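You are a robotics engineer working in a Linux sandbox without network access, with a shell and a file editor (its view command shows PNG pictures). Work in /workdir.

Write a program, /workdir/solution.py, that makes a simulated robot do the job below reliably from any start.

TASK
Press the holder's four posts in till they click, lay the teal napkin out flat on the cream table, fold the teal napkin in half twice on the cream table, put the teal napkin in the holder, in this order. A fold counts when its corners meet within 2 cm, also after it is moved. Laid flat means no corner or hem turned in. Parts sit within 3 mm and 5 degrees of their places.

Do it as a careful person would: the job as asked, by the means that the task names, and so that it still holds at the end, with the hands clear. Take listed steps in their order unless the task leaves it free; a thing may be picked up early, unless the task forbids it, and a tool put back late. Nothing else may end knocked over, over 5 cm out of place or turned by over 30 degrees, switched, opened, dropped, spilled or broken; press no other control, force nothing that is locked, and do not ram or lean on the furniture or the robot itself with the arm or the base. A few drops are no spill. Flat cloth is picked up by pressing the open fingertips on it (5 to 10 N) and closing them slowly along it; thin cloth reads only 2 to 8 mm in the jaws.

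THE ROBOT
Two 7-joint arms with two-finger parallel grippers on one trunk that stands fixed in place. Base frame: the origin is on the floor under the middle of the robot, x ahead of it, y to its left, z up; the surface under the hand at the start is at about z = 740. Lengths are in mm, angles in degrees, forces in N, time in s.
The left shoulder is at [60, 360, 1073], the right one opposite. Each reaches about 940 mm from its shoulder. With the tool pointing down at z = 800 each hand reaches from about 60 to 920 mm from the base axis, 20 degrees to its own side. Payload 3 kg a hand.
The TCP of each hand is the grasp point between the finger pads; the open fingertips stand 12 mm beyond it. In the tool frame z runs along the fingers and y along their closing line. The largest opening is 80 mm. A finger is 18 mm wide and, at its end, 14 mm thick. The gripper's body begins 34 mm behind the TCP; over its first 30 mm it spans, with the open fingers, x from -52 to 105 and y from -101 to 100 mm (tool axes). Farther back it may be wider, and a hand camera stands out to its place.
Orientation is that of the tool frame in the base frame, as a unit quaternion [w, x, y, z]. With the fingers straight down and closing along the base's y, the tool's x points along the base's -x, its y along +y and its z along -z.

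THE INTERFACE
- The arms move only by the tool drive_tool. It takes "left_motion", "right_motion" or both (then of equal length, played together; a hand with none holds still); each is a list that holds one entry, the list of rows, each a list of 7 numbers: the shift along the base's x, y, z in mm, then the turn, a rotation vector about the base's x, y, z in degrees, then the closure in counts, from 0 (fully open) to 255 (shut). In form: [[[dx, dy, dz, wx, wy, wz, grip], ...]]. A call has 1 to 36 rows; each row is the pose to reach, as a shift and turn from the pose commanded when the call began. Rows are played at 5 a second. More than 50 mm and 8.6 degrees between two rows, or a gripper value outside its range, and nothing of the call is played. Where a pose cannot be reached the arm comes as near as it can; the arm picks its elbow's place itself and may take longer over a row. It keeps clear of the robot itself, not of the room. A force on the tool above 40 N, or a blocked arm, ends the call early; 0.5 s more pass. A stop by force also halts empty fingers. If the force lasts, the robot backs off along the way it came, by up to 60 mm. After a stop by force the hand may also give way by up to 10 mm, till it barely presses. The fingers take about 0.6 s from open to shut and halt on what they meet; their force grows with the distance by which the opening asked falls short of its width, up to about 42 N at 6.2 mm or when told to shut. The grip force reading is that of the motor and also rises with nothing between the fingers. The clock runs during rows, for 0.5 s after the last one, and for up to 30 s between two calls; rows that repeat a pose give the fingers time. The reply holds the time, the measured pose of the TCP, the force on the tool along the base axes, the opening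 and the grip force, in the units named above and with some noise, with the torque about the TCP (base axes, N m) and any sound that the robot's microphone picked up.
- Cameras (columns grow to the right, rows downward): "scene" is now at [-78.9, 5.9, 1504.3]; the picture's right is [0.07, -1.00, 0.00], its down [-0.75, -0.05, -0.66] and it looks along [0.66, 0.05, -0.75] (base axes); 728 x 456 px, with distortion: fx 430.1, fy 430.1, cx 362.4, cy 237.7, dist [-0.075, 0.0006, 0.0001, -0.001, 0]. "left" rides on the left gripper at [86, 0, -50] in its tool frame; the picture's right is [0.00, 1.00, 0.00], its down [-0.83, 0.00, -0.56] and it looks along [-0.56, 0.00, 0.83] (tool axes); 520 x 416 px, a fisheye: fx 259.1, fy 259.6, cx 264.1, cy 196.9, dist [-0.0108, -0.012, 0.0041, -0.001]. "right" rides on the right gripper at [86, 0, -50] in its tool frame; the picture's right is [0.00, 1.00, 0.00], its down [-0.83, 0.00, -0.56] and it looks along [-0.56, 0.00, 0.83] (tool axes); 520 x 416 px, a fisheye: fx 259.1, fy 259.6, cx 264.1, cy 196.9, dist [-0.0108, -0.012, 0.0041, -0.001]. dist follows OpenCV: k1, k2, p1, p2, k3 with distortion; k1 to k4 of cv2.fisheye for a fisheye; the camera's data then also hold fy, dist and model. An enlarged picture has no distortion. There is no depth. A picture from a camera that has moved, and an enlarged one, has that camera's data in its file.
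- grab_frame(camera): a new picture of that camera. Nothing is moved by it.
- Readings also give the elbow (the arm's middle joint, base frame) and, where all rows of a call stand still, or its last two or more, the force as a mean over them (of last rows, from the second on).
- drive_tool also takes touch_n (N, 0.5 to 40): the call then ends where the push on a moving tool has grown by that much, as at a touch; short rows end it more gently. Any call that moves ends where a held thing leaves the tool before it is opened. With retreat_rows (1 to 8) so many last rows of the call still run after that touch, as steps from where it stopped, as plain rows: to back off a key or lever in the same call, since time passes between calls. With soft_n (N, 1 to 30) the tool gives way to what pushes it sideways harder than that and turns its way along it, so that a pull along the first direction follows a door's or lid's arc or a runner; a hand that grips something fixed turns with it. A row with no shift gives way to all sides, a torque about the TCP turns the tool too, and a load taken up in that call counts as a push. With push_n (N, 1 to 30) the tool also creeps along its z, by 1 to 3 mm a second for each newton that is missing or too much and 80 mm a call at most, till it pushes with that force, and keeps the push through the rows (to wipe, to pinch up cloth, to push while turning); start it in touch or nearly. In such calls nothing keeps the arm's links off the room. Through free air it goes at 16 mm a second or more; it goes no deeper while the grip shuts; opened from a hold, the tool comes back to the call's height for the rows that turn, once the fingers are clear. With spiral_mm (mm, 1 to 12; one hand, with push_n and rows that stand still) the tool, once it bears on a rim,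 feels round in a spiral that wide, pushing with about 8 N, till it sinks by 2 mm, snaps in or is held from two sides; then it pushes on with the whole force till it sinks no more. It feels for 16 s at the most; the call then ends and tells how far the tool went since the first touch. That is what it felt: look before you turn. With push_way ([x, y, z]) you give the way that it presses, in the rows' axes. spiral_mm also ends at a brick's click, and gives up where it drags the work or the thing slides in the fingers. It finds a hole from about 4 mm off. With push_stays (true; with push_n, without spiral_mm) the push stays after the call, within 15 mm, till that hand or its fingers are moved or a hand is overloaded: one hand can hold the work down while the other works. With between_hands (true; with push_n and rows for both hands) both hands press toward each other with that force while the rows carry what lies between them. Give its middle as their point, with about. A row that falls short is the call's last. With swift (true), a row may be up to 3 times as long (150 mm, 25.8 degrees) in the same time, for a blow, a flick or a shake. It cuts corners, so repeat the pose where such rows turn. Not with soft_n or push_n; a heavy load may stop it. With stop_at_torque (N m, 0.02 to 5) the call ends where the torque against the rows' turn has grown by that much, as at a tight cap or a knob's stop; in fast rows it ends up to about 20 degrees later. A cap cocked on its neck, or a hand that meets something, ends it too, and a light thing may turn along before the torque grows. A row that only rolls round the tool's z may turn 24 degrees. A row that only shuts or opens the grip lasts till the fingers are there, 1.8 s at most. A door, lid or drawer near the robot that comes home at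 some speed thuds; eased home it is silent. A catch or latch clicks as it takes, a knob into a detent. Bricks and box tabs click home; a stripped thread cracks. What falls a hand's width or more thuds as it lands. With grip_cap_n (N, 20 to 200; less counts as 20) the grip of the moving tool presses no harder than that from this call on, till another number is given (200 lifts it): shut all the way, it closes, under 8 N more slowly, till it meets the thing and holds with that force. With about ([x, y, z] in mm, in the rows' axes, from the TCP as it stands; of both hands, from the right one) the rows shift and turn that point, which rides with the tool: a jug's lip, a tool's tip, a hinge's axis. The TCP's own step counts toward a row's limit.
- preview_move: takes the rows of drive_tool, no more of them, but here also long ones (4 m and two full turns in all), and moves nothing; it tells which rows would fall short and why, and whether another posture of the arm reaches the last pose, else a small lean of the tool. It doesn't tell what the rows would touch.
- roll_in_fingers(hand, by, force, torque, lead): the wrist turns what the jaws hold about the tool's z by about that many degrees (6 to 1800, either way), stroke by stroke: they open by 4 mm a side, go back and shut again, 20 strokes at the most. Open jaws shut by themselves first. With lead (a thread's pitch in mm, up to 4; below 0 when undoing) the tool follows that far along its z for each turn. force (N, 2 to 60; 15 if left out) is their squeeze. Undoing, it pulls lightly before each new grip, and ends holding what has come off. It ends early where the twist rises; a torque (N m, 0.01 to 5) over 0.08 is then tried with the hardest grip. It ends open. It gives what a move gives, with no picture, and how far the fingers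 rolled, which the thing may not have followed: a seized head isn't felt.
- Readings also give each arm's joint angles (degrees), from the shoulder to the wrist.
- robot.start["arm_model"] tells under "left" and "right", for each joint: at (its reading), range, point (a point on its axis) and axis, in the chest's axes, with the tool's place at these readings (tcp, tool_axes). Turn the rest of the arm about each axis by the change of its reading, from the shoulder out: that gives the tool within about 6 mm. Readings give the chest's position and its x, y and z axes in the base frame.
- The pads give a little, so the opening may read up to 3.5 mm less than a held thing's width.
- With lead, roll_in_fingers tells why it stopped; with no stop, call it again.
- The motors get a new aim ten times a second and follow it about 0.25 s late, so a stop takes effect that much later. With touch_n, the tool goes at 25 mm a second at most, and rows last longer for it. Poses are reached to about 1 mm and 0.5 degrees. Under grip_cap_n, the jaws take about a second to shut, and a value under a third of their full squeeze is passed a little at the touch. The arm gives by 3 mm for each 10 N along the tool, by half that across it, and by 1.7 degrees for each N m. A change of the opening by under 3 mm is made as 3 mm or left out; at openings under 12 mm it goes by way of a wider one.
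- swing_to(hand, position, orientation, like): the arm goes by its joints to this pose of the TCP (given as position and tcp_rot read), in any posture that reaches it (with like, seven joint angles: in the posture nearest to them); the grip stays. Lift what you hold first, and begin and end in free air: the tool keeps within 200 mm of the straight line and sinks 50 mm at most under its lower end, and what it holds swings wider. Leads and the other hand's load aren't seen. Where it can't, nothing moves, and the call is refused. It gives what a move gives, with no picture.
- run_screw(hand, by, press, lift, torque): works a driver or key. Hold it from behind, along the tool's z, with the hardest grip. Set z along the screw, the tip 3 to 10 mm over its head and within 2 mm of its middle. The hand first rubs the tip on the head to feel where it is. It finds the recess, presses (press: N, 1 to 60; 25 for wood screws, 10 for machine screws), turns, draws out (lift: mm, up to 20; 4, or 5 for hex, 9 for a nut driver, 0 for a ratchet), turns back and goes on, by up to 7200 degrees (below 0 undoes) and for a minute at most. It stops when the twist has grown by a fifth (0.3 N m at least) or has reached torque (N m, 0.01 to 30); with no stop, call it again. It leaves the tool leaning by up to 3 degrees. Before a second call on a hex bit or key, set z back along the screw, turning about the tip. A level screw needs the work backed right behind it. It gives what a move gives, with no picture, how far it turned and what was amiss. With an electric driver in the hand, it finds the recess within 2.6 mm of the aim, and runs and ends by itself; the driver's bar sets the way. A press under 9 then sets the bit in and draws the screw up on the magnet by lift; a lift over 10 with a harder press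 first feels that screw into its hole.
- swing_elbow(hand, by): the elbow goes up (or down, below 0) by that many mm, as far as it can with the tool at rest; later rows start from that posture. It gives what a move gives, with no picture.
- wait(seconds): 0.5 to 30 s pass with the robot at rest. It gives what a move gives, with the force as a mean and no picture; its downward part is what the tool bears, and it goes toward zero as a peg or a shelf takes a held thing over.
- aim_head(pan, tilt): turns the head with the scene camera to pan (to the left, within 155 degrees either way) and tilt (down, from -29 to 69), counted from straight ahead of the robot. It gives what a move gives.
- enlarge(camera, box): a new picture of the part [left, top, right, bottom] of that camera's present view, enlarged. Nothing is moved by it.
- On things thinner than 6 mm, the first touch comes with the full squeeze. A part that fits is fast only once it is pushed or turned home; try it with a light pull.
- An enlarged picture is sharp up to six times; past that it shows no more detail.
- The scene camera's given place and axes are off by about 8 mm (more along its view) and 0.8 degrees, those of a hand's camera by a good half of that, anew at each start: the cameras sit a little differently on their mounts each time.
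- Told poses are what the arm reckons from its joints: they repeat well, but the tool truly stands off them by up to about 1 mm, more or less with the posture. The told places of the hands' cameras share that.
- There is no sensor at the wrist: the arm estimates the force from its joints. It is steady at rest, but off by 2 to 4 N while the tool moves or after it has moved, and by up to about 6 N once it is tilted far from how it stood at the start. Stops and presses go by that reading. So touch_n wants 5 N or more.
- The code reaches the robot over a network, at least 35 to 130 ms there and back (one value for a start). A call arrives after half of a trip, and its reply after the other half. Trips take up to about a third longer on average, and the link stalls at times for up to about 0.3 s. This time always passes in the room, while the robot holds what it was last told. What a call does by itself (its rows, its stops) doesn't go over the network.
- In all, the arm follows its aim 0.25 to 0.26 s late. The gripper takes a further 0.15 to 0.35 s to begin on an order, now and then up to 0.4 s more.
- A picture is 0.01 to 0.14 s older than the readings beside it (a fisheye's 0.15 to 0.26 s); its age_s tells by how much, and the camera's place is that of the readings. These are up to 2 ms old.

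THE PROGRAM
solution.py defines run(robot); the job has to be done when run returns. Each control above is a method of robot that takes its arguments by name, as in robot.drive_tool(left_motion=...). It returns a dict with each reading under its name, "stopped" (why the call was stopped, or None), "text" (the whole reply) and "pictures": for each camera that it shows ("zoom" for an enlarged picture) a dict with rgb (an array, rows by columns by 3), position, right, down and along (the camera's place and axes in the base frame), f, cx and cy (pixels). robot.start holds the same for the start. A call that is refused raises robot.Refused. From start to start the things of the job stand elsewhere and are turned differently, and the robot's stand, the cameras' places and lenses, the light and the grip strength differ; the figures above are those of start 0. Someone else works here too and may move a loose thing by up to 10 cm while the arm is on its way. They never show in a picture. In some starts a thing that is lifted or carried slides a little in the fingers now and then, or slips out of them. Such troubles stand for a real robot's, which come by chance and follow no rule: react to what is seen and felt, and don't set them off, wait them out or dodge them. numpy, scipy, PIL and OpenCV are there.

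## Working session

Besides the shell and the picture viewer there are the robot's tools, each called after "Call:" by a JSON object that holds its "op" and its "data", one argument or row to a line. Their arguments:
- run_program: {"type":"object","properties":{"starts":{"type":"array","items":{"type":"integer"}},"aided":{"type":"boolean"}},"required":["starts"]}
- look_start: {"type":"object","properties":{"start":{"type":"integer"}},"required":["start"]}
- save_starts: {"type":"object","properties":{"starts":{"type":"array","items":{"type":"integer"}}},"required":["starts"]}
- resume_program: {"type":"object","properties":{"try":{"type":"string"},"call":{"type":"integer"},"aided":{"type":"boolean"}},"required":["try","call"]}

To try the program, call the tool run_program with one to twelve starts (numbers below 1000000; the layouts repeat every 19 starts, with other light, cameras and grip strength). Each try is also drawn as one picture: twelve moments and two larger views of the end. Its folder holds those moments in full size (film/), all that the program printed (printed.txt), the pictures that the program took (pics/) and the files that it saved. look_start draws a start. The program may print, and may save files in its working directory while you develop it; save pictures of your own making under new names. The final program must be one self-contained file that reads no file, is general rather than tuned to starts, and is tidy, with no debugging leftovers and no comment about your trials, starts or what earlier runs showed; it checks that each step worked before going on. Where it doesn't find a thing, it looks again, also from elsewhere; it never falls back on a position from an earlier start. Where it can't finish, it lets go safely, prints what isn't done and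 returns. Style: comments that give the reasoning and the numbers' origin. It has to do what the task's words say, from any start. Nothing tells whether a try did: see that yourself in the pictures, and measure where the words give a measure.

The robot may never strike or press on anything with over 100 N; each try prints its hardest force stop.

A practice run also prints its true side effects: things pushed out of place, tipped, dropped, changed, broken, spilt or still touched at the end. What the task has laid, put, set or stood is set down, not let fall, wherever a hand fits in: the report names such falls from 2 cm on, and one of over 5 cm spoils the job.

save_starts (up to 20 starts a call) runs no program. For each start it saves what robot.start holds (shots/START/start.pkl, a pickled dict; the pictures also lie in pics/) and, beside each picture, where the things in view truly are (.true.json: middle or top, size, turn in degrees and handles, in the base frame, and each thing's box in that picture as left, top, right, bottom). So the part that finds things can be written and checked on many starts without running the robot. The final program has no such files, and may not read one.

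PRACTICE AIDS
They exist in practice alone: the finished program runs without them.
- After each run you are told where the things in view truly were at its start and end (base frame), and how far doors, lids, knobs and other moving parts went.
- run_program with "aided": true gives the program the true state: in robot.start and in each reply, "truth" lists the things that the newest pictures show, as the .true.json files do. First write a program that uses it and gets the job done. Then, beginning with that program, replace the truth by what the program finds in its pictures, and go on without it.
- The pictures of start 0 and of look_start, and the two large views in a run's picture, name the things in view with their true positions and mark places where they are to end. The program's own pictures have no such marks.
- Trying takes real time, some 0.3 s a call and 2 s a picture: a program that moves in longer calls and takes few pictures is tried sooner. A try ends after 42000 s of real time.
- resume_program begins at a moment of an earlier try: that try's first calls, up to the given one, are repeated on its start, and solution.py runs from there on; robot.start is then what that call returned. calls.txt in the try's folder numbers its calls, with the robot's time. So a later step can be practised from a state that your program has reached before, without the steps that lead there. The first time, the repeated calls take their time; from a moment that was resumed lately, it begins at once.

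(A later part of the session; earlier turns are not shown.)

```bash
cd /workdir; ls; ls src bak; wc -l src/*.py | tail -30; mkdir -p bak/c20 && cp src/[a-h]_*.py src/zdev.py src/build.py bak/c20/
```

```text
bak
pics
runs
shots
solution.py
src
start0
v
bak:
c10
c11
c12
c13
c14
c14d
c15
c16
c17
c18
c19
c5
c6
c7
c8
c9

src:
a_core.py
b_vision.py
base0.py
build.py
c_room.py
d_posts.py
dev.py
e_shape.py
f_cloth.py
g_napkin.py
h_main.py
layouts.py
lg.sh
sheet.py
x1.py
x2.py
x3.py
x4.py
x5.py
z0.py
z1.py
z10.py
z11.py
z12.py
z13.py
z14.py
z15.py
z16.py
z17.py
z18.py
z19.py
z2.py
z20.py
z21.py
z22.py
z23.py
z24.py
z25.py
z26.py
z27.py
z28.py
z29.py
z3.py
z30.py
z31.py
z32.py
z33.py
z34.py
z35.py
z36.py
z37.py
z38.py
z39.py
z4.py
z40.py
z41.py
z42.py
z43.py
z44.py
z45.py
z46.py
z47.py
z48.py
z5.py
z6.py
z6h.py
z7.py
z8.py
z9.py
z99.py
zcom.py
zdev.py
    76 src/z30.py
    33 src/z31.py
    45 src/z32.py
    72 src/z33.py
    75 src/z34.py
    99 src/z35.py
   111 src/z36.py
    28 src/z37.py
    40 src/z38.py
   122 src/z39.py
    47 src/z4.py
     7 src/z40.py
    15 src/z41.py
    16 src/z42.py
    17 src/z43.py
    12 src/z44.py
    21 src/z45.py
    15 src/z46.py
    67 src/z47.py
   183 src/z48.py
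    63 src/z5.py
    53 src/z6.py
    45 src/z6h.py
    55 src/z7.py
     3 src/z8.py
    19 src/z9.py
   188 src/z99.py
    14 src/zcom.py
    59 src/zdev.py
  5599 total
```

```bash
cd /workdir; sed -n 1,330p src/g_napkin.py
```

```text
# ---- Steps 2 to 4: the napkin ----

STRETCHES = (420.0, 380.0, 340.0)   # corners are held about 320 apart along a hem, 450 across the middle
MARGIN = 9.0            # the first fold leaves so much of the lower half bare, for a hand to take it by
SLANT = -55.0           # the way in which the first fold is laid; both arms still reach round it
TEAL_AREA = (NAPKIN - LINE) ** 2
POINTED = 46.0          # 14 mm behind its tip an open corner is 30 to 39 wide, one that is turned in over 50
WHOLE = 0.71            # a hem turned in leaves its cells under this share; the fingers' ridges take them to 0.75
PASSABLE, ASKEW = 20.0, 50.0
NEAREST_X = 310.0       # the hands fold up no closer to the trunk
LEFTMOST_LANE = 165.0   # farther left the arms come too close as they turn the napkin
LOW_REACH = 810.0       # from the shoulder, with as much lean as keeps the hand's camera off the table
# By what the napkin is held: how far it then trails, how deep it hangs, and (way to go, height) at the end of laying it.
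LANDING = ((55, 32), (22, 9), (0, 8))
LAYS = {"tip": (440.0, 415.0, LANDING), "tips": (345.0, 318.0, LANDING), "hem": (370.0, 336.0, ((70, 50), (0, 30)))}
# A brisk start, as (way gone, height over the hem's touch) row by row. The cloth swings back by some 30 degrees
# in a quarter of its period of 1 s; coming down so, even a creased hem trails and does not tuck under.
FLING = np.array([(0, 10), (145, -10), (243, -118), (320, -200)])
OVERHANG = 70.0         # three times as deep as a tuck; from about 130 on the napkin would slide off the table
# Laying down the strip that hangs doubled, as (way to go, height, lean). Its halves spread like a tent;
# fingers that point back take the front one behind the vertical, so that it trails too.
DOUBLED_LAY = ((235, 200, -40), (235, 170, -40), (135, 110, -40), (67, 53, -40), (43, 33, -29), (20, 15, -18), (0, 10, -6))
# The same in the holder, as (way past its middle, way to its left, height, lean). The corners pass over the posts;
# at first the right hand needs room from the counter.
LOADING = ((-70, 10, 245, -40), (-84, 10, 170, -40), (14, 6, 110, -40), (48, 4, 48, -40), (62, 3, 27, -29), (72, 3, 13, -18),
           (80, 3, 13, -12))


class Napkin:
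    """Lays the napkin flat, folds it twice and puts it in the holder."""

    def __init__(self, room):
        self.room, self.rig, self.hands = room, room.rig, Hands(room)
        self.near, self.far = room.table[0] + np.array([-0.5, 0.5]) * TABLE_SIZE[0]
        self.hem_x = max(self.near + 30, 430.0)     # from a near hem that lies here the left hand can lift it high
        self.laid = None    # where the hands last let go, and the way they were going
        self.tried = []     # (hand, place) of the pinches made so far
        self.chance = np.random.default_rng(0)

    @property
    def spot(self):
        """Where the first fold is made: as far out as the right arm and the far wall allow, so the wrists are well bent."""
        y, (x0, y0, _) = max(78.0, self.room.table[1] + 30), SHOULDER["right"]
        return np.array([min(self.room.table[0] + 35, x0 + math.sqrt(735.0 ** 2 - (y - y0) ** 2)), y])

    def clear_lane(self):
        """Slides the holder to the table's right edge; the work is done between it and the block."""
        room = self.room
        room.slide_holder(np.array([750.0, room.table[1] - TABLE_SIZE[1] / 2 + 142,
                                    90 * round(room.holder[2] / 90)]), 15.0, 8.0)
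        room.refind_block()
        right = placed(rectangle(HOLDER_SIDE, HOLDER_SIDE), room.holder)[:, 1].max()
        left = placed(rectangle(*BLOCK_SIZE), room.block)[:, 1].min()
        room.lane = min(right + 280, max((right + left) / 2, left - 225), LEFTMOST_LANE)
        log("lane", round(self.room.lane), "near", round(self.near), "between", round(right), round(left)); dump_state(room)  # DEV

    def see(self, tag="", level=TABLE_Z + 2, away=HANDS):
        """The napkin's outline from the head, which turns if it has to search; those hands get out of its way."""
        room = self.room
        room.park(away)
        for aim in HEAD_AIMS:
            view, cream = room.look_from(aim), room.cream["scene"]
            rough = Outline(view, cream, room.table, level)
            if rough.found:
                low, high = rough.points.min(0) - 60, rough.points.max(0) + 60
                view = self.rig.enlarge(view, [(x, y, level) for x in (low[0], high[0]) for y in (low[1], high[1])])
                outline = Outline(view, cream, room.table, level)
                if outline.found:
                    keep(room, tag, view); log("SEE", tag, "#%d" % (len(SAVED) - 1), outline.box.round(), round(outline.length), round(outline.width), "fill", round(outline.fill, 3), "cell", outline.cells[[15, 7, 3]].round(2).tolist(), "area", round(outline.area / 1000), "C", sum(t.true for t in outline.tips), told(self.rig), "t", round(self.rig.now["time_s"]))  # DEV
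                    return outline
        raise Trouble("the napkin is not to be seen")

    def sight(self, outline, pinches, poses):
        """Hovers, and returns each hand's view and the shift that it calls for; None if that fails."""
        if not self.hands.hover(pinches, poses):
            log("  hover failed", self.hands.poses())  # DEV
            return None
        views, shifts = {}, {}
        for hand, pinch in pinches.items():
            view, cream = self.room.look(hand), self.room.cream[hand]
            shift, agreement = outline.shift_to(view, cream, pinch.place)
            keep(self.room, "hover", view, hand); log("  shift", hand, shift, round(agreement, 2))  # DEV
            if agreement < 0.3:     # it has been moved; flat cloth in its place scores 0.8 and more, a heap 0.5
                return None
            found = pinch.corner and find_corner(view, cream, pinch.corner[0] + shift, *pinch.corner[1:], 26.0)
            if pinch.corner: log("  end", hand, found and found[0] - pinch.corner[0], found and near_truth(self.rig, found[0], *pinch.corner[1:]))  # DEV
            views[hand], shifts[hand] = view, found[0] - pinch.corner[0] if found else shift
        return views, shifts

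    def lay_way(self, hold, end, ahead, grip):
        """The way that lays the hanging cloth down behind the hands, which stop at `end`.

        Where there is room, they go farther than it is long, which draws it straight.
        """
        (length, hang, last), angle = LAYS[grip], wrap(angle_of(ahead), 180)
        for lead in (140, 110, 80, 55, 30, 10, -15, -30)[0 if hold.gap else 3:]:
            start = end - (length + lead) * ahead
            if start[0] > NEAREST_X and self.hands.passable([hold.poses(start, TOUCH_Z + hang + 35, angle)]):
                break
        first = FLING * [min(1.0, (length + lead - 80) / FLING[-1, 0]), 1] if hold.gap else ((0, 5), (lead + 25, -55))
        marks = [(length + lead - gone, hang + z) for gone, z in ((0, 35), *first)] + list(last)
        return [hold.poses(end - back * ahead, TOUCH_Z + z, angle) for back, z in marks]

    # -- laying it flat --

    def is_pointed(self, place, out, brush=False):
        """Whether a hand sees the corner near that place lie open; if it may, it brushes a blunt one and looks again."""
        room = self.room
        for brushed in (not brush, True):
            stroke = self.hands.stroke(place, out)
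            if stroke is None:
                log("  no stroke", place)  # DEV
                break
            hand, lookout, way = stroke
            room.park([OTHER[hand]])
            room.travel(hand, lookout, rest=1)
            view = room.look(hand)
            found = find_tip(view, room.cream[hand], place, out)
            keep(room, "corner", view, hand); log("  corner", hand, place.astype(int), found and (found[0].astype(int), found[1]), corner_truth(self.rig, view, place))  # DEV
            if found is None:
                break
            way, place = [pose.moved(at(found[0] - place, 0)) for pose in way], found[0]
            if found[1] < POINTED:
                return True
            if brushed or not all(room.clear(hand, pose, 0.0) for pose in way):
                break
            room.travel(hand, way[0].at_height(TRAVEL_Z))
            self.hands.brush(hand, way)
        return False

    def trailed(self, place):
        """How far behind the hands a place lay when they last let go."""
        return 0.0 if self.laid is None else (self.laid[0] - place) @ self.laid[1]

    def slide(self, outline, *legs):
        """Slides the lying napkin through each leg's stops (x, y, angle of the hands); returns its outline then, or None."""
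        hands, ways = self.hands, [self.hands.glide_way(leg) for leg in legs]
        self.room.park()
        if not (all(ways) and hands.passable(sum(ways, [])) and self.rig.can_follow(hands.approach(ways[0][0]) + sum(ways, []))):
            log("  no glide", legs, [bool(w) for w in ways])  # DEV
            return None
        if self.sight(outline, {hand: Pinch(pose.p[:2], pose.yaw, GLIDE_JAWS) for hand, pose in ways[0][0].items()}, ways[0][0]):
            self.laid = None
            for way in ways:
                hands.glide(way)
            return self.see("slid")
        return None

    def scrape(self, outline):
        """Hangs the near hem over the table's edge and draws it back, which opens whatever is tucked under there.

        The fingers stand near the hem that leads, for cloth pleats if more than about 130 mm of it is pushed.
        """
        (right, _), (far_right, _), (far_left, _), (left, _) = outline.corners()
        hem, angle = (left.place + right.place) / 2, wrap(angle_of(left.place - right.place) - 90)
        depth, lane = dist(hem, (far_left.place + far_right.place) / 2) - 100, self.room.lane
        log(" scrape")  # DEV
        return self.slide(outline, [(*(hem + 125 * heading(angle)), angle), (self.near - OVERHANG + 125, lane, 0)],
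                          [(self.near - OVERHANG + depth, lane, 0), (self.hem_x + depth, lane, 0)])

    def turn(self, outline, way):
        """Turns the napkin by a quarter, with the fingers on a diagonal, which keeps it square."""
        start, x, y = wrap(outline.box[2], 90) - 45 * way, self.hem_x + NAPKIN / 2, self.room.lane - 10
        log(" turn", way)  # DEV
        return self.slide(outline, [(*outline.box[:2], start), (x, y, 0), (x, y, 45 * way)])

    def mend(self, outline, doubtful):
        """Opens those of its four corners that are doubtful, with their hems; returns the outline, or None if that fails."""
        def is_sound(k, brush=False):
            tip, out = outline.corners()[k]
            log("  quarter", k, round(outline.quarter_share(tip.place, out), 2))  # DEV
            return outline.quarter_share(tip.place, out) > WHOLE and self.is_pointed(tip.place, out, brush)

        flawed, scraped = [doubt and not is_sound(k) for k, doubt in enumerate(doubtful)], [False] * 4
        while outline and any(flawed):
            # Hem k ends at corner k: the near one, the right one and so on. Of equal needs, the least turn wins.
            needs = {k: int(flawed[k - 1]) + int(flawed[k]) for k in (0, 3, 1, 2) if not scraped[k]}
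            if not any(needs.values()):
                return None
            hem = max(needs, key=needs.get)
            if hem == 0:
                # The brush is for what is turned in on top; it comes second, as it would set the crease of a tuck.
                outline, scraped[0] = self.scrape(outline), True
                for k in (0, 3):
                    flawed[k] = bool(outline) and flawed[k] and not is_sound(k, True)
            else:
                way = -1 if hem == 1 else 1
                outline, flawed, scraped = self.turn(outline, way), list(np.roll(flawed, way)), list(np.roll(scraped, way))
        return outline and self.see("mended")

    def lay_flat(self):
        """Takes the napkin up and lays it down till it lies flat, and returns its outline."""
        grip = None
        for _ in range(40):
            outline = self.see("s0")
            nearly = grip == "hem" or outline.cells[15] > 0.78 and outline.area > 0.96 * TEAL_AREA
            if outline.area > 0.78 * TEAL_AREA and outline.fill > 0.85:
                # Corners that were held by their tips are left ridged; the next hold, by a hem, sees to those.
                mended = self.mend(outline, [nearly or self.trailed(tip.place) > 190 for tip, _ in outline.corners()])
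                outline = mended or self.see("s0b")
                if nearly and mended and outline.cells[15] > WHOLE and outline.area > 0.95 * TEAL_AREA:
                    log('FLAT')  # DEV
                    return outline
            for _, grip, pinches, way in self.moves(outline):
                if self.spread(outline, grip, pinches, way):
                    break
            else:
                raise Trouble("no part of the napkin can be reached")
        raise Trouble("the napkin would not lie flat")

    def tip_worth(self, tip):
        """How likely a tip is one of the napkin's corners; they hang lowest, so they trail when it is laid down."""
        return ((3.0 if tip.true else np.interp(tip.opening, (60, 100, 140), (1.6, 1.0, 0.2)))
                + np.interp(self.trailed(tip.place), (70, 220), (0, 2)))

    def pair_worth(self, outline, a, b):
        """How likely two tips are the ends of one hem; from those the napkin hangs flat."""
        span, line = dist(a.place, b.place), unit(b.place - a.place)
        worth = self.tip_worth(a) + self.tip_worth(b) + np.interp(span, (150, 340, 390, 430), (0, 1.5, 1.5, -3))
        # Between opposite corners the outline is much longer than a hem.
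        worth += np.interp(abs(wrap(a.along - b.along, outline.girth)), (400, 480), (0, -5))
        # A true corner's hems run off at 135 degrees to its way out.
        return worth + sum(np.interp(tip.out @ way, (-0.96, -0.86, -0.5, -0.2), (-2, 1.5, 1.5, 0))
                           for tip, way in ((a, line), (b, -line)) if tip.true)

    def tip_pinch(self, tip):
        """A corner buckles best along a hem. A blunt tip may be a corner that is turned in; the pinch keeps behind that."""
        depth = 38 if tip.true else np.interp(tip.opening, (100, 115), (38, 48))
        return Pinch(tip.place - depth * tip.out, angle_of(tip.out) + 45, free=True)

    def moves(self, outline):
        """(worth, grip, pinches, way along x) of the ways to take the napkin up and lay it down more open.

        An edge is drawn the way it faces, so the cloth doesn't turn over in the fingers.
        """
        moves = [(self.tip_worth(tip) - dist(tip.place, SHOULDER[hand][:2]) / 300, "tip", {hand: self.tip_pinch(tip)}, -1)
                 for tip in outline.tips for hand in HANDS]
        for left, right in itertools.permutations(outline.tips, 2):
            span, angle = dist(left.place, right.place), wrap(angle_of(left.place - right.place) - 90)
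            pinches = {"left": self.tip_pinch(left), "right": self.tip_pinch(right)}
            # The arms need more room when one hand is behind the other, and most with the right one ahead.
            if (not -60 < angle < 100 or dist(*(pinch.place for pinch in pinches.values()))
                    < np.interp(angle, (-60, -30, 35, 60), (260, 165, 165, 210))):
                continue
            worth = self.pair_worth(outline, left, right) - abs(angle) / 50
            way = 1 if ((left.place + right.place) / 2 - outline.middle) @ heading(angle) > 0 else -1
            whole = outline.wholeness(left.place, right.place) if 315 < span < 390 else 0.0
            moves.append((worth + 4 * whole, "tips", pinches, way))
            if whole > 0.5 and all(tip.opening < 122 for tip in (left, right)):
                rakes = {hand: hem_pinch(tip.place, -way * heading(angle), -SIDE[hand] * heading(angle + 90))
                         for hand, tip in zip(HANDS, (left, right))}
                moves.append((worth + 3 + 8 * whole, "hem", rakes, way))

        def rank(move):     # a pinch that has left the cloth where it was is not worth making again and again
            repeats = sum(hand in move[2] and dist(place, move[2][hand].place) < 12 for hand, place in self.tried[-12:])
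            return repeats - move[0] - 0.6 * self.chance.random()

        return sorted(moves, key=rank)

    def spread(self, outline, grip, pinches, way):
        """Takes the napkin up by those pinches, draws it taut and lays it down; False if no way is found."""
        hands, lane, high = self.hands, self.room.lane, TOUCH_Z + LAYS[grip][1] + 35
        # A single tip is drawn aslant, so that it and the corner that trails each come to lie on one hand's side.
        ahead, middle = heading(130) if grip == "tip" else way * heading(0), np.array([600.0, lane])

        def end(hold):
            if way < 0:
                return np.array([self.hem_x + 20 * (grip != "hem"), lane + 160 * (grip == "tip")])
            reach = SHOULDER["right"][0] + math.sqrt(LOW_REACH ** 2 - (lane - hold.gap / 2 - SHOULDER["right"][1]) ** 2)
            return np.array([min(reach, max(815, self.near + 400), self.far - 125), lane])

        def lift(hold):
            return hold.lift_way(middle, high)

        def lay(hold, gap=0.0):
            hold.gap = hold.gap and max(hold.gap, gap)
            return [hold.poses(middle, high)] + self.lay_way(hold, end(hold), ahead, grip)

        poses = hands.plan(pinches, lambda hold: lift(hold) + lay(hold, STRETCHES[-1] if grip == "tips" else 295))
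        if poses is None:
            return False
        log(" move", grip, way, {h: p.place.astype(int) for h, p in pinches.items()})  # DEV
        self.tried += [(hand, pinch.place) for hand, pinch in pinches.items()]
        sights = self.sight(outline, pinches, poses)
        if sights is None:
            return True
        poses = shifted(poses, sights[1])
        hands.pinch(poses)
        for hand, pose in poses.items():
            deeper = pose.moved(at(12 * unit(outline.middle - pose.p[:2]), 0))
            if not hands.holds(hand) and pinches[hand].free and self.room.clear(hand, deeper, 56.0):
                hands.pinch({hand: deeper}, 56.0)
        if all(map(hands.holds, poses)) and hands.carry(lift(Hold(hands.poses())), 200):
            hands.untwist()
            if grip == "tips":
                hands.draw_taut(next((gap for gap in STRETCHES if hands.passable(lay(Hold(hands.poses()), gap))), 320), 8.0)
            else:
                hands.draw_taut(Hold(hands.poses()).gap + 40, 3.0)
            log("  hang", round(Hold(hands.poses()).gap), [self.rig.width(h) for h in poses])  # DEV
            self.laid, down = (end(Hold(hands.poses())), ahead), lay(Hold(hands.poses()))
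            if grip == "tip":
                hands.carry(down[1:2], 150, rest=4) and hands.carry(down[2:], 150)
            elif hands.carry(down[1:2], 150) and hands.fling(down[2:6]) and hands.carry(down[6:], 150) and grip == "hem":
                hands.iron_out(ahead)
                return True
        hands.let_go()
        return True

    # -- folding --

    def take(self, poses, patch=None):
        """Pinches, and lets go again unless all hold and the left hand sees that patch of table bared of every layer."""
        hands = self.hands
        held = hands.pinch(poses)
        probe(hands, "held")  # DEV
        if held and patch is not None:
            hands.shift(40 * UP, speed=100, rest=1)
            view = self.room.look("left")
            left_behind = teal_in(view, self.room.cream["left"], patch).mean()
            keep(self.room, "behind", view, "left"); SAVED[-1]["patch"] = patch; log("  left behind", round(left_behind, 2))  # DEV
            held = left_behind < 0.2
        if not held:
            hands.unpinch(poses)
        return held

    def take_hem(self, outline, route):
        """Takes up the near hem by its corners, if a route then leads on; True if both hands hold."""
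        out, reach = outline.side(180)
        along = {hand: SIDE[hand] * left_of(out) for hand in HANDS}
        pinches = {hand: hem_pinch(outline.box[:2] + reach * out - NAPKIN / 2 * along[hand], -out, along[hand]) for hand in HANDS}
```

```bash
cd /workdir; sed -n 330,640p src/g_napkin.py; cat src/h_main.py
```

```text
        pinches = {hand: hem_pinch(outline.box[:2] + reach * out - NAPKIN / 2 * along[hand], -out, along[hand]) for hand in HANDS}
        poses = self.hands.plan(pinches, route)
        sights = poses and self.sight(outline, pinches, poses)
        if not sights: log("  no edge", poses, {h: self.hands.stances(h, p) for h, p in pinches.items()})  # DEV
        return sights and self.take(shifted(poses, sights[1]))

    def take_middle(self, outline, route):
        """Takes up both layers of the strip along the line that halves it; True if both hands hold."""
        ahead, line = heading(outline.box[2]), heading(outline.box[2] + 90)
        rim = outline.box[:2] + outline.width / 2 * line
        pinches = crease_pinches(rim, ahead)
        poses = self.hands.plan(pinches, route)
        sights = poses and self.sight(outline, pinches, poses)
        if not sights:
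            log("  no middle", poses)  # DEV
            return False
        views, shifts = sights

        def edge(hand, guess, inward):
            return find_edge(views[hand], self.room.cream[hand], guess, inward)

        across = edge("left", rim, -line)
        across = (shifts["left"] @ line if across is None else -across) * line
        for hand, depth in (("left", 45), ("right", 140)):
            rear, front = (edge(hand, rim - depth * line - way * NAPKIN / 2 * ahead, way * ahead) for way in (1, -1))
            shifts[hand] = across + (shifts[hand] @ ahead if rear is None or front is None else (rear - front) / 2) * ahead
        C = corners(self.rig); log("  middle", C is not None and ((C[:, :2] - rim - shifts["left"]) @ np.array([ahead, line]).T).round().astype(int).tolist())  # DEV
        return self.take(shifted(poses, shifts), level_grid(rim + across, -line, ahead, (28, 48), (-8, 8)))

    def arc(self, hold, hem, ahead, foot):
        """The last quarter of a fold, up to 30 mm over the lower half, which lies `ahead` of its hem.

        The fingertips are to land `foot` short of that hem, and keep inside the circle that would draw the cloth taut.
        """
        marks = [[NAPKIN / 2, 4] + (NAPKIN / 2 - foot - slack) * heading(turn)
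                 for turn, slack in ((102, 26), (119, 26), (135, 22), (151, 12), (164, 10))] + [(foot + SLOPE, 30)]
        return [hold.poses(hem + s * ahead, TOUCH_Z + z, wrap(angle_of(ahead), 180)) for s, z in marks]

    def fold_over(self, way, hem, ahead, foot):
        """Goes that way and on along the arc; True if the hands still hold at its end.

        The hands' cameras see where the lower half's corners have come to lie, and the arc is set by that.
        """
        hands, hold = self.hands, Hold(self.hands.poses())
        for part, speed in ((slice(0, 3), 140), (slice(3, 4), 100), (slice(4, 5), 70)):
            if not hands.carry(way + self.arc(hold, hem, ahead, foot)[part], speed, rest=2):
                return False
            way, line, middles = [], left_of(ahead), {}
            for hand in HANDS:
                view, out = self.room.look(hand), SIDE[hand] * line
                found = find_corner(view, self.room.cream[hand], hem + NAPKIN / 2 * out, ahead, -out, 50.0)
                keep(self.room, "arc", view, hand); log("  lying", hand, found and ((found[0] - NAPKIN / 2 * out - hem) @ np.array([ahead, line]).T, near_truth(self.rig, found[0], ahead, -out)))  # DEV
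                if found is not None:
                    middles[hand] = found[0] - NAPKIN / 2 * out
            if len(middles) == 2:
                # The ends are a side apart along the line, so what they differ by square to it is the hem's turn.
                ahead = unit(ahead - line * ((middles["left"] - middles["right"]) @ ahead) / NAPKIN)
            hem = np.mean(list(middles.values()), 0) if middles else hem
        return hands.carry(self.arc(hold, hem, ahead, foot)[5:], 70)

    def fold_first(self, outline):
        """Lifts the napkin by its near hem, lays its lower half down aslant, and comes back over that.

        Aslant, because the hands can't stand behind each other as close as the second fold would need.
        """
        hands, ahead, foot = self.hands, heading(SLANT), HEM_INSET + MARGIN
        foot += np.random.default_rng(int(self.rig.now['time_s'] * 10)).choice([-2, 0, 2]); log(' foot', foot)  # DEV
        hem, hang = self.spot - NAPKIN / 4 * ahead, LAYS["hem"][1]

        def lead(hold):
            return next((s for s in (-140, -120, -100) if hold.poses(hem + s * ahead, TOUCH_Z + hang + 35, SLANT)), -80)

        def run_up(hold):   # more than half is laid down; rolling that back keeps the upper half taut
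            marks = [*FLING[:3] + [lead(hold), hang], (NAPKIN / 2 + 38, NAPKIN / 2 - 62)]
            return [hold.poses(hem + s * ahead, TOUCH_Z + z, SLANT) for s, z in marks]

        def lift(hold):
            return hold.lift_way(hem + lead(hold) * ahead, TOUCH_Z + hang + 35, SLANT)

        def route(hold):    # the cameras have to be on the side of the lower hem
            return max(map(abs, hold.yaws.values())) < 45 and lift(hold) + run_up(hold) + self.arc(hold, hem, ahead, foot)

        if self.take_hem(outline, route):
            if hands.carry(lift(Hold(hands.poses())), 180):
                hands.untwist()
                hands.draw_taut(Hold(hands.poses()).gap + 40, 3.0)
                probe(hands, "hang")  # DEV
                way = run_up(Hold(hands.poses()))
                if hands.fling(way[:3]) and self.fold_over(way[3:], hem, ahead, foot):
                    hands.iron_out(-ahead)
                    return corner_views(self)  # DEV
            hands.let_go()

    def fold_second(self, outline):
        """Lifts the strip by its middle, so that it hangs doubled, and lays it down; True if the hands hold it then.

        An end of two layers could only be taken by a deep loop, which would leave its corners creased.
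        """
        hands, end = self.hands, np.array([620.0, self.room.lane - 5])

        def lay(hold):
            return [hold.poses(end - [back, 0], TOUCH_Z + z, 0, lean) for back, z, lean in DOUBLED_LAY]

        def lift(hold):
            return hold.lift_way(end - [130, 0], TOUCH_Z + DOUBLED_LAY[0][1])

        if self.take_middle(outline, lambda hold: lift(hold) + lay(hold) + self.loading_way(hold)):
            hold = Hold(hands.poses())
            if hands.carry(lift(hold) + lay(hold)[:1], 120, rest=4) and hands.carry(lay(hold)[1:], 90):
                probe(hands, "down")  # DEV
                return True
            hands.let_go()
        return False

    def strip_misfit(self, outline):
        """About how far the corners are from meeting: each half sticks out by half of it."""
        return max(abs(outline.length - 367), 2 * abs(outline.width - 180), 400 * (0.945 - outline.fill))

    def square_misfit(self, outline):
        return max(2 * abs(outline.length - 192), abs(outline.width - 180), 400 * (0.945 - outline.fill))

    # -- into the holder --

    def fetch_holder(self):
        """Slides the holder to the right of the strip; turned so, both hands reach all of it there."""
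        room = self.room
        room.slide_holder(np.array([548.0, room.table[1] - TABLE_SIZE[1] / 2 + 197,
                                    30 + 90 * round((room.holder[2] - 15) / 90)]), 9.0, 5.0)

    def loading_way(self, hold):
        place, angle = self.room.holder[:2], wrap(self.room.holder[2], 90)
        return [hold.poses(placed(own, (*place, angle)), HOLDER_Z + TIP + z, angle, lean) for *own, z, lean in LOADING]

    def load(self):
        """Checks the folded napkin as it lies free in the parted jaws, takes it again and lays it between the posts.

        The fingers stay at its crease, since from a fresh pinch of four layers the inner ones would slip.
        """
        hands = self.hands
        hands.loosen()
        probe(hands, "loose")  # DEV
        folded = self.square_misfit(self.see("fold_second", away=())) < ASKEW
        gaps(self.rig, "fold_second", heading(0)); log(" folded", folded); folded = True  # DEV
        if folded and hands.tighten():
            probe(hands, "tight")  # DEV
            hold = Hold(hands.poses())
            way = [hold.poses(hold.middle - [130, 0], HOLDER_Z + TIP + LOADING[0][1])] + self.loading_way(hold)
            if hands.carry(way[:2], 120, rest=4):
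                probe(hands, "hang")  # DEV
                hands.carry(way[2:], 90)
            probe(hands, "down")  # DEV
        hands.let_go()

    def is_loaded(self, outline):
        own = own_places(outline.points, self.room.holder)
        return np.abs(own).max() < 125 and outline.length < 205 and outline.width > 145 and outline.fill > 0.88

    def fold_and_load(self, outline):
        """From the flat napkin on; True if it is seen to lie folded between the posts at the end."""
        for _ in range(3):
            if outline.area > 0.92 * TEAL_AREA:     # it stays flat if it has not been got hold of
                self.fold_first(outline)
                outline = self.see("fold_first")
                gaps(self.rig, "fold_first", heading(outline.box[2])); log(" misfit", round(self.strip_misfit(outline)))  # DEV
        for _ in range(3):
            if self.strip_misfit(outline) > 30:
                return False
            self.fetch_holder()
            if self.fold_second(self.see("fetched")):
                self.load()
                outline = self.see("loaded", HOLDER_Z + 4)
                gaps(self.rig, "loaded", heading(30)); top_view(self, outline, "loaded")  # DEV
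                C = corners(self.rig)  # DEV
                if C is not None and max(dist(a, b) for a in C for b in C) > 20: return False  # DEV
                return self.is_loaded(outline)
            outline = self.see("unpinched")
        return False

    def run(self):
        """Where a step has failed its check, it all begins again with laying the napkin flat."""
        for _ in range(6):
            self.clear_lane()
            if self.fold_and_load(self.lay_flat()):
                return
            outline = self.see()
            if self.room.level_at(outline.middle) > TABLE_Z:
                self.hands.heap_aside(outline, [])
        raise Trouble("the napkin is not folded and in the holder")
# ---- The job ----

def press_posts(room):
    if not (room.survey() or room.survey()):
        raise Trouble("the holder's holes could not be made out")
    Posts(room).run()
    log("posts done", room.rig.now["time_s"])  # DEV


def stow_napkin(room):
    Napkin(room).run()


def tidy_up(room):
    """Slides the holder back to where it stood, and takes the hands clear."""
    if room.home is not None and not (room.slide_holder(room.home) or room.holder_at(room.home, 40.0, 25.0)):
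        raise Trouble("it would not slide there")
    room.park()


def attempt(room, step, undone):
    """True if the step gets done; else it tells what is left undone, and the hands let go."""
    try:
        step(room)
        return True
    except (Trouble, room.rig.robot.Refused) as trouble:
        print(f"Not done: {undone} ({trouble}).")
        log("TROUBLE", trouble)  # DEV
        room.let_go()
        return False


def run(robot):
    room = Room(robot)
    if attempt(room, press_posts, "pressing all four posts in, and the napkin's steps"):
        attempt(room, stow_napkin, "folding the napkin and putting it in the holder")
    attempt(room, tidy_up, "putting the holder back in its place")
    n = Napkin(room); o = n.see("end", HOLDER_Z + 6); gaps(room.rig, "end", heading(0)); log(" end", n.is_loaded(o), room.holder, room.home)  # DEV
```

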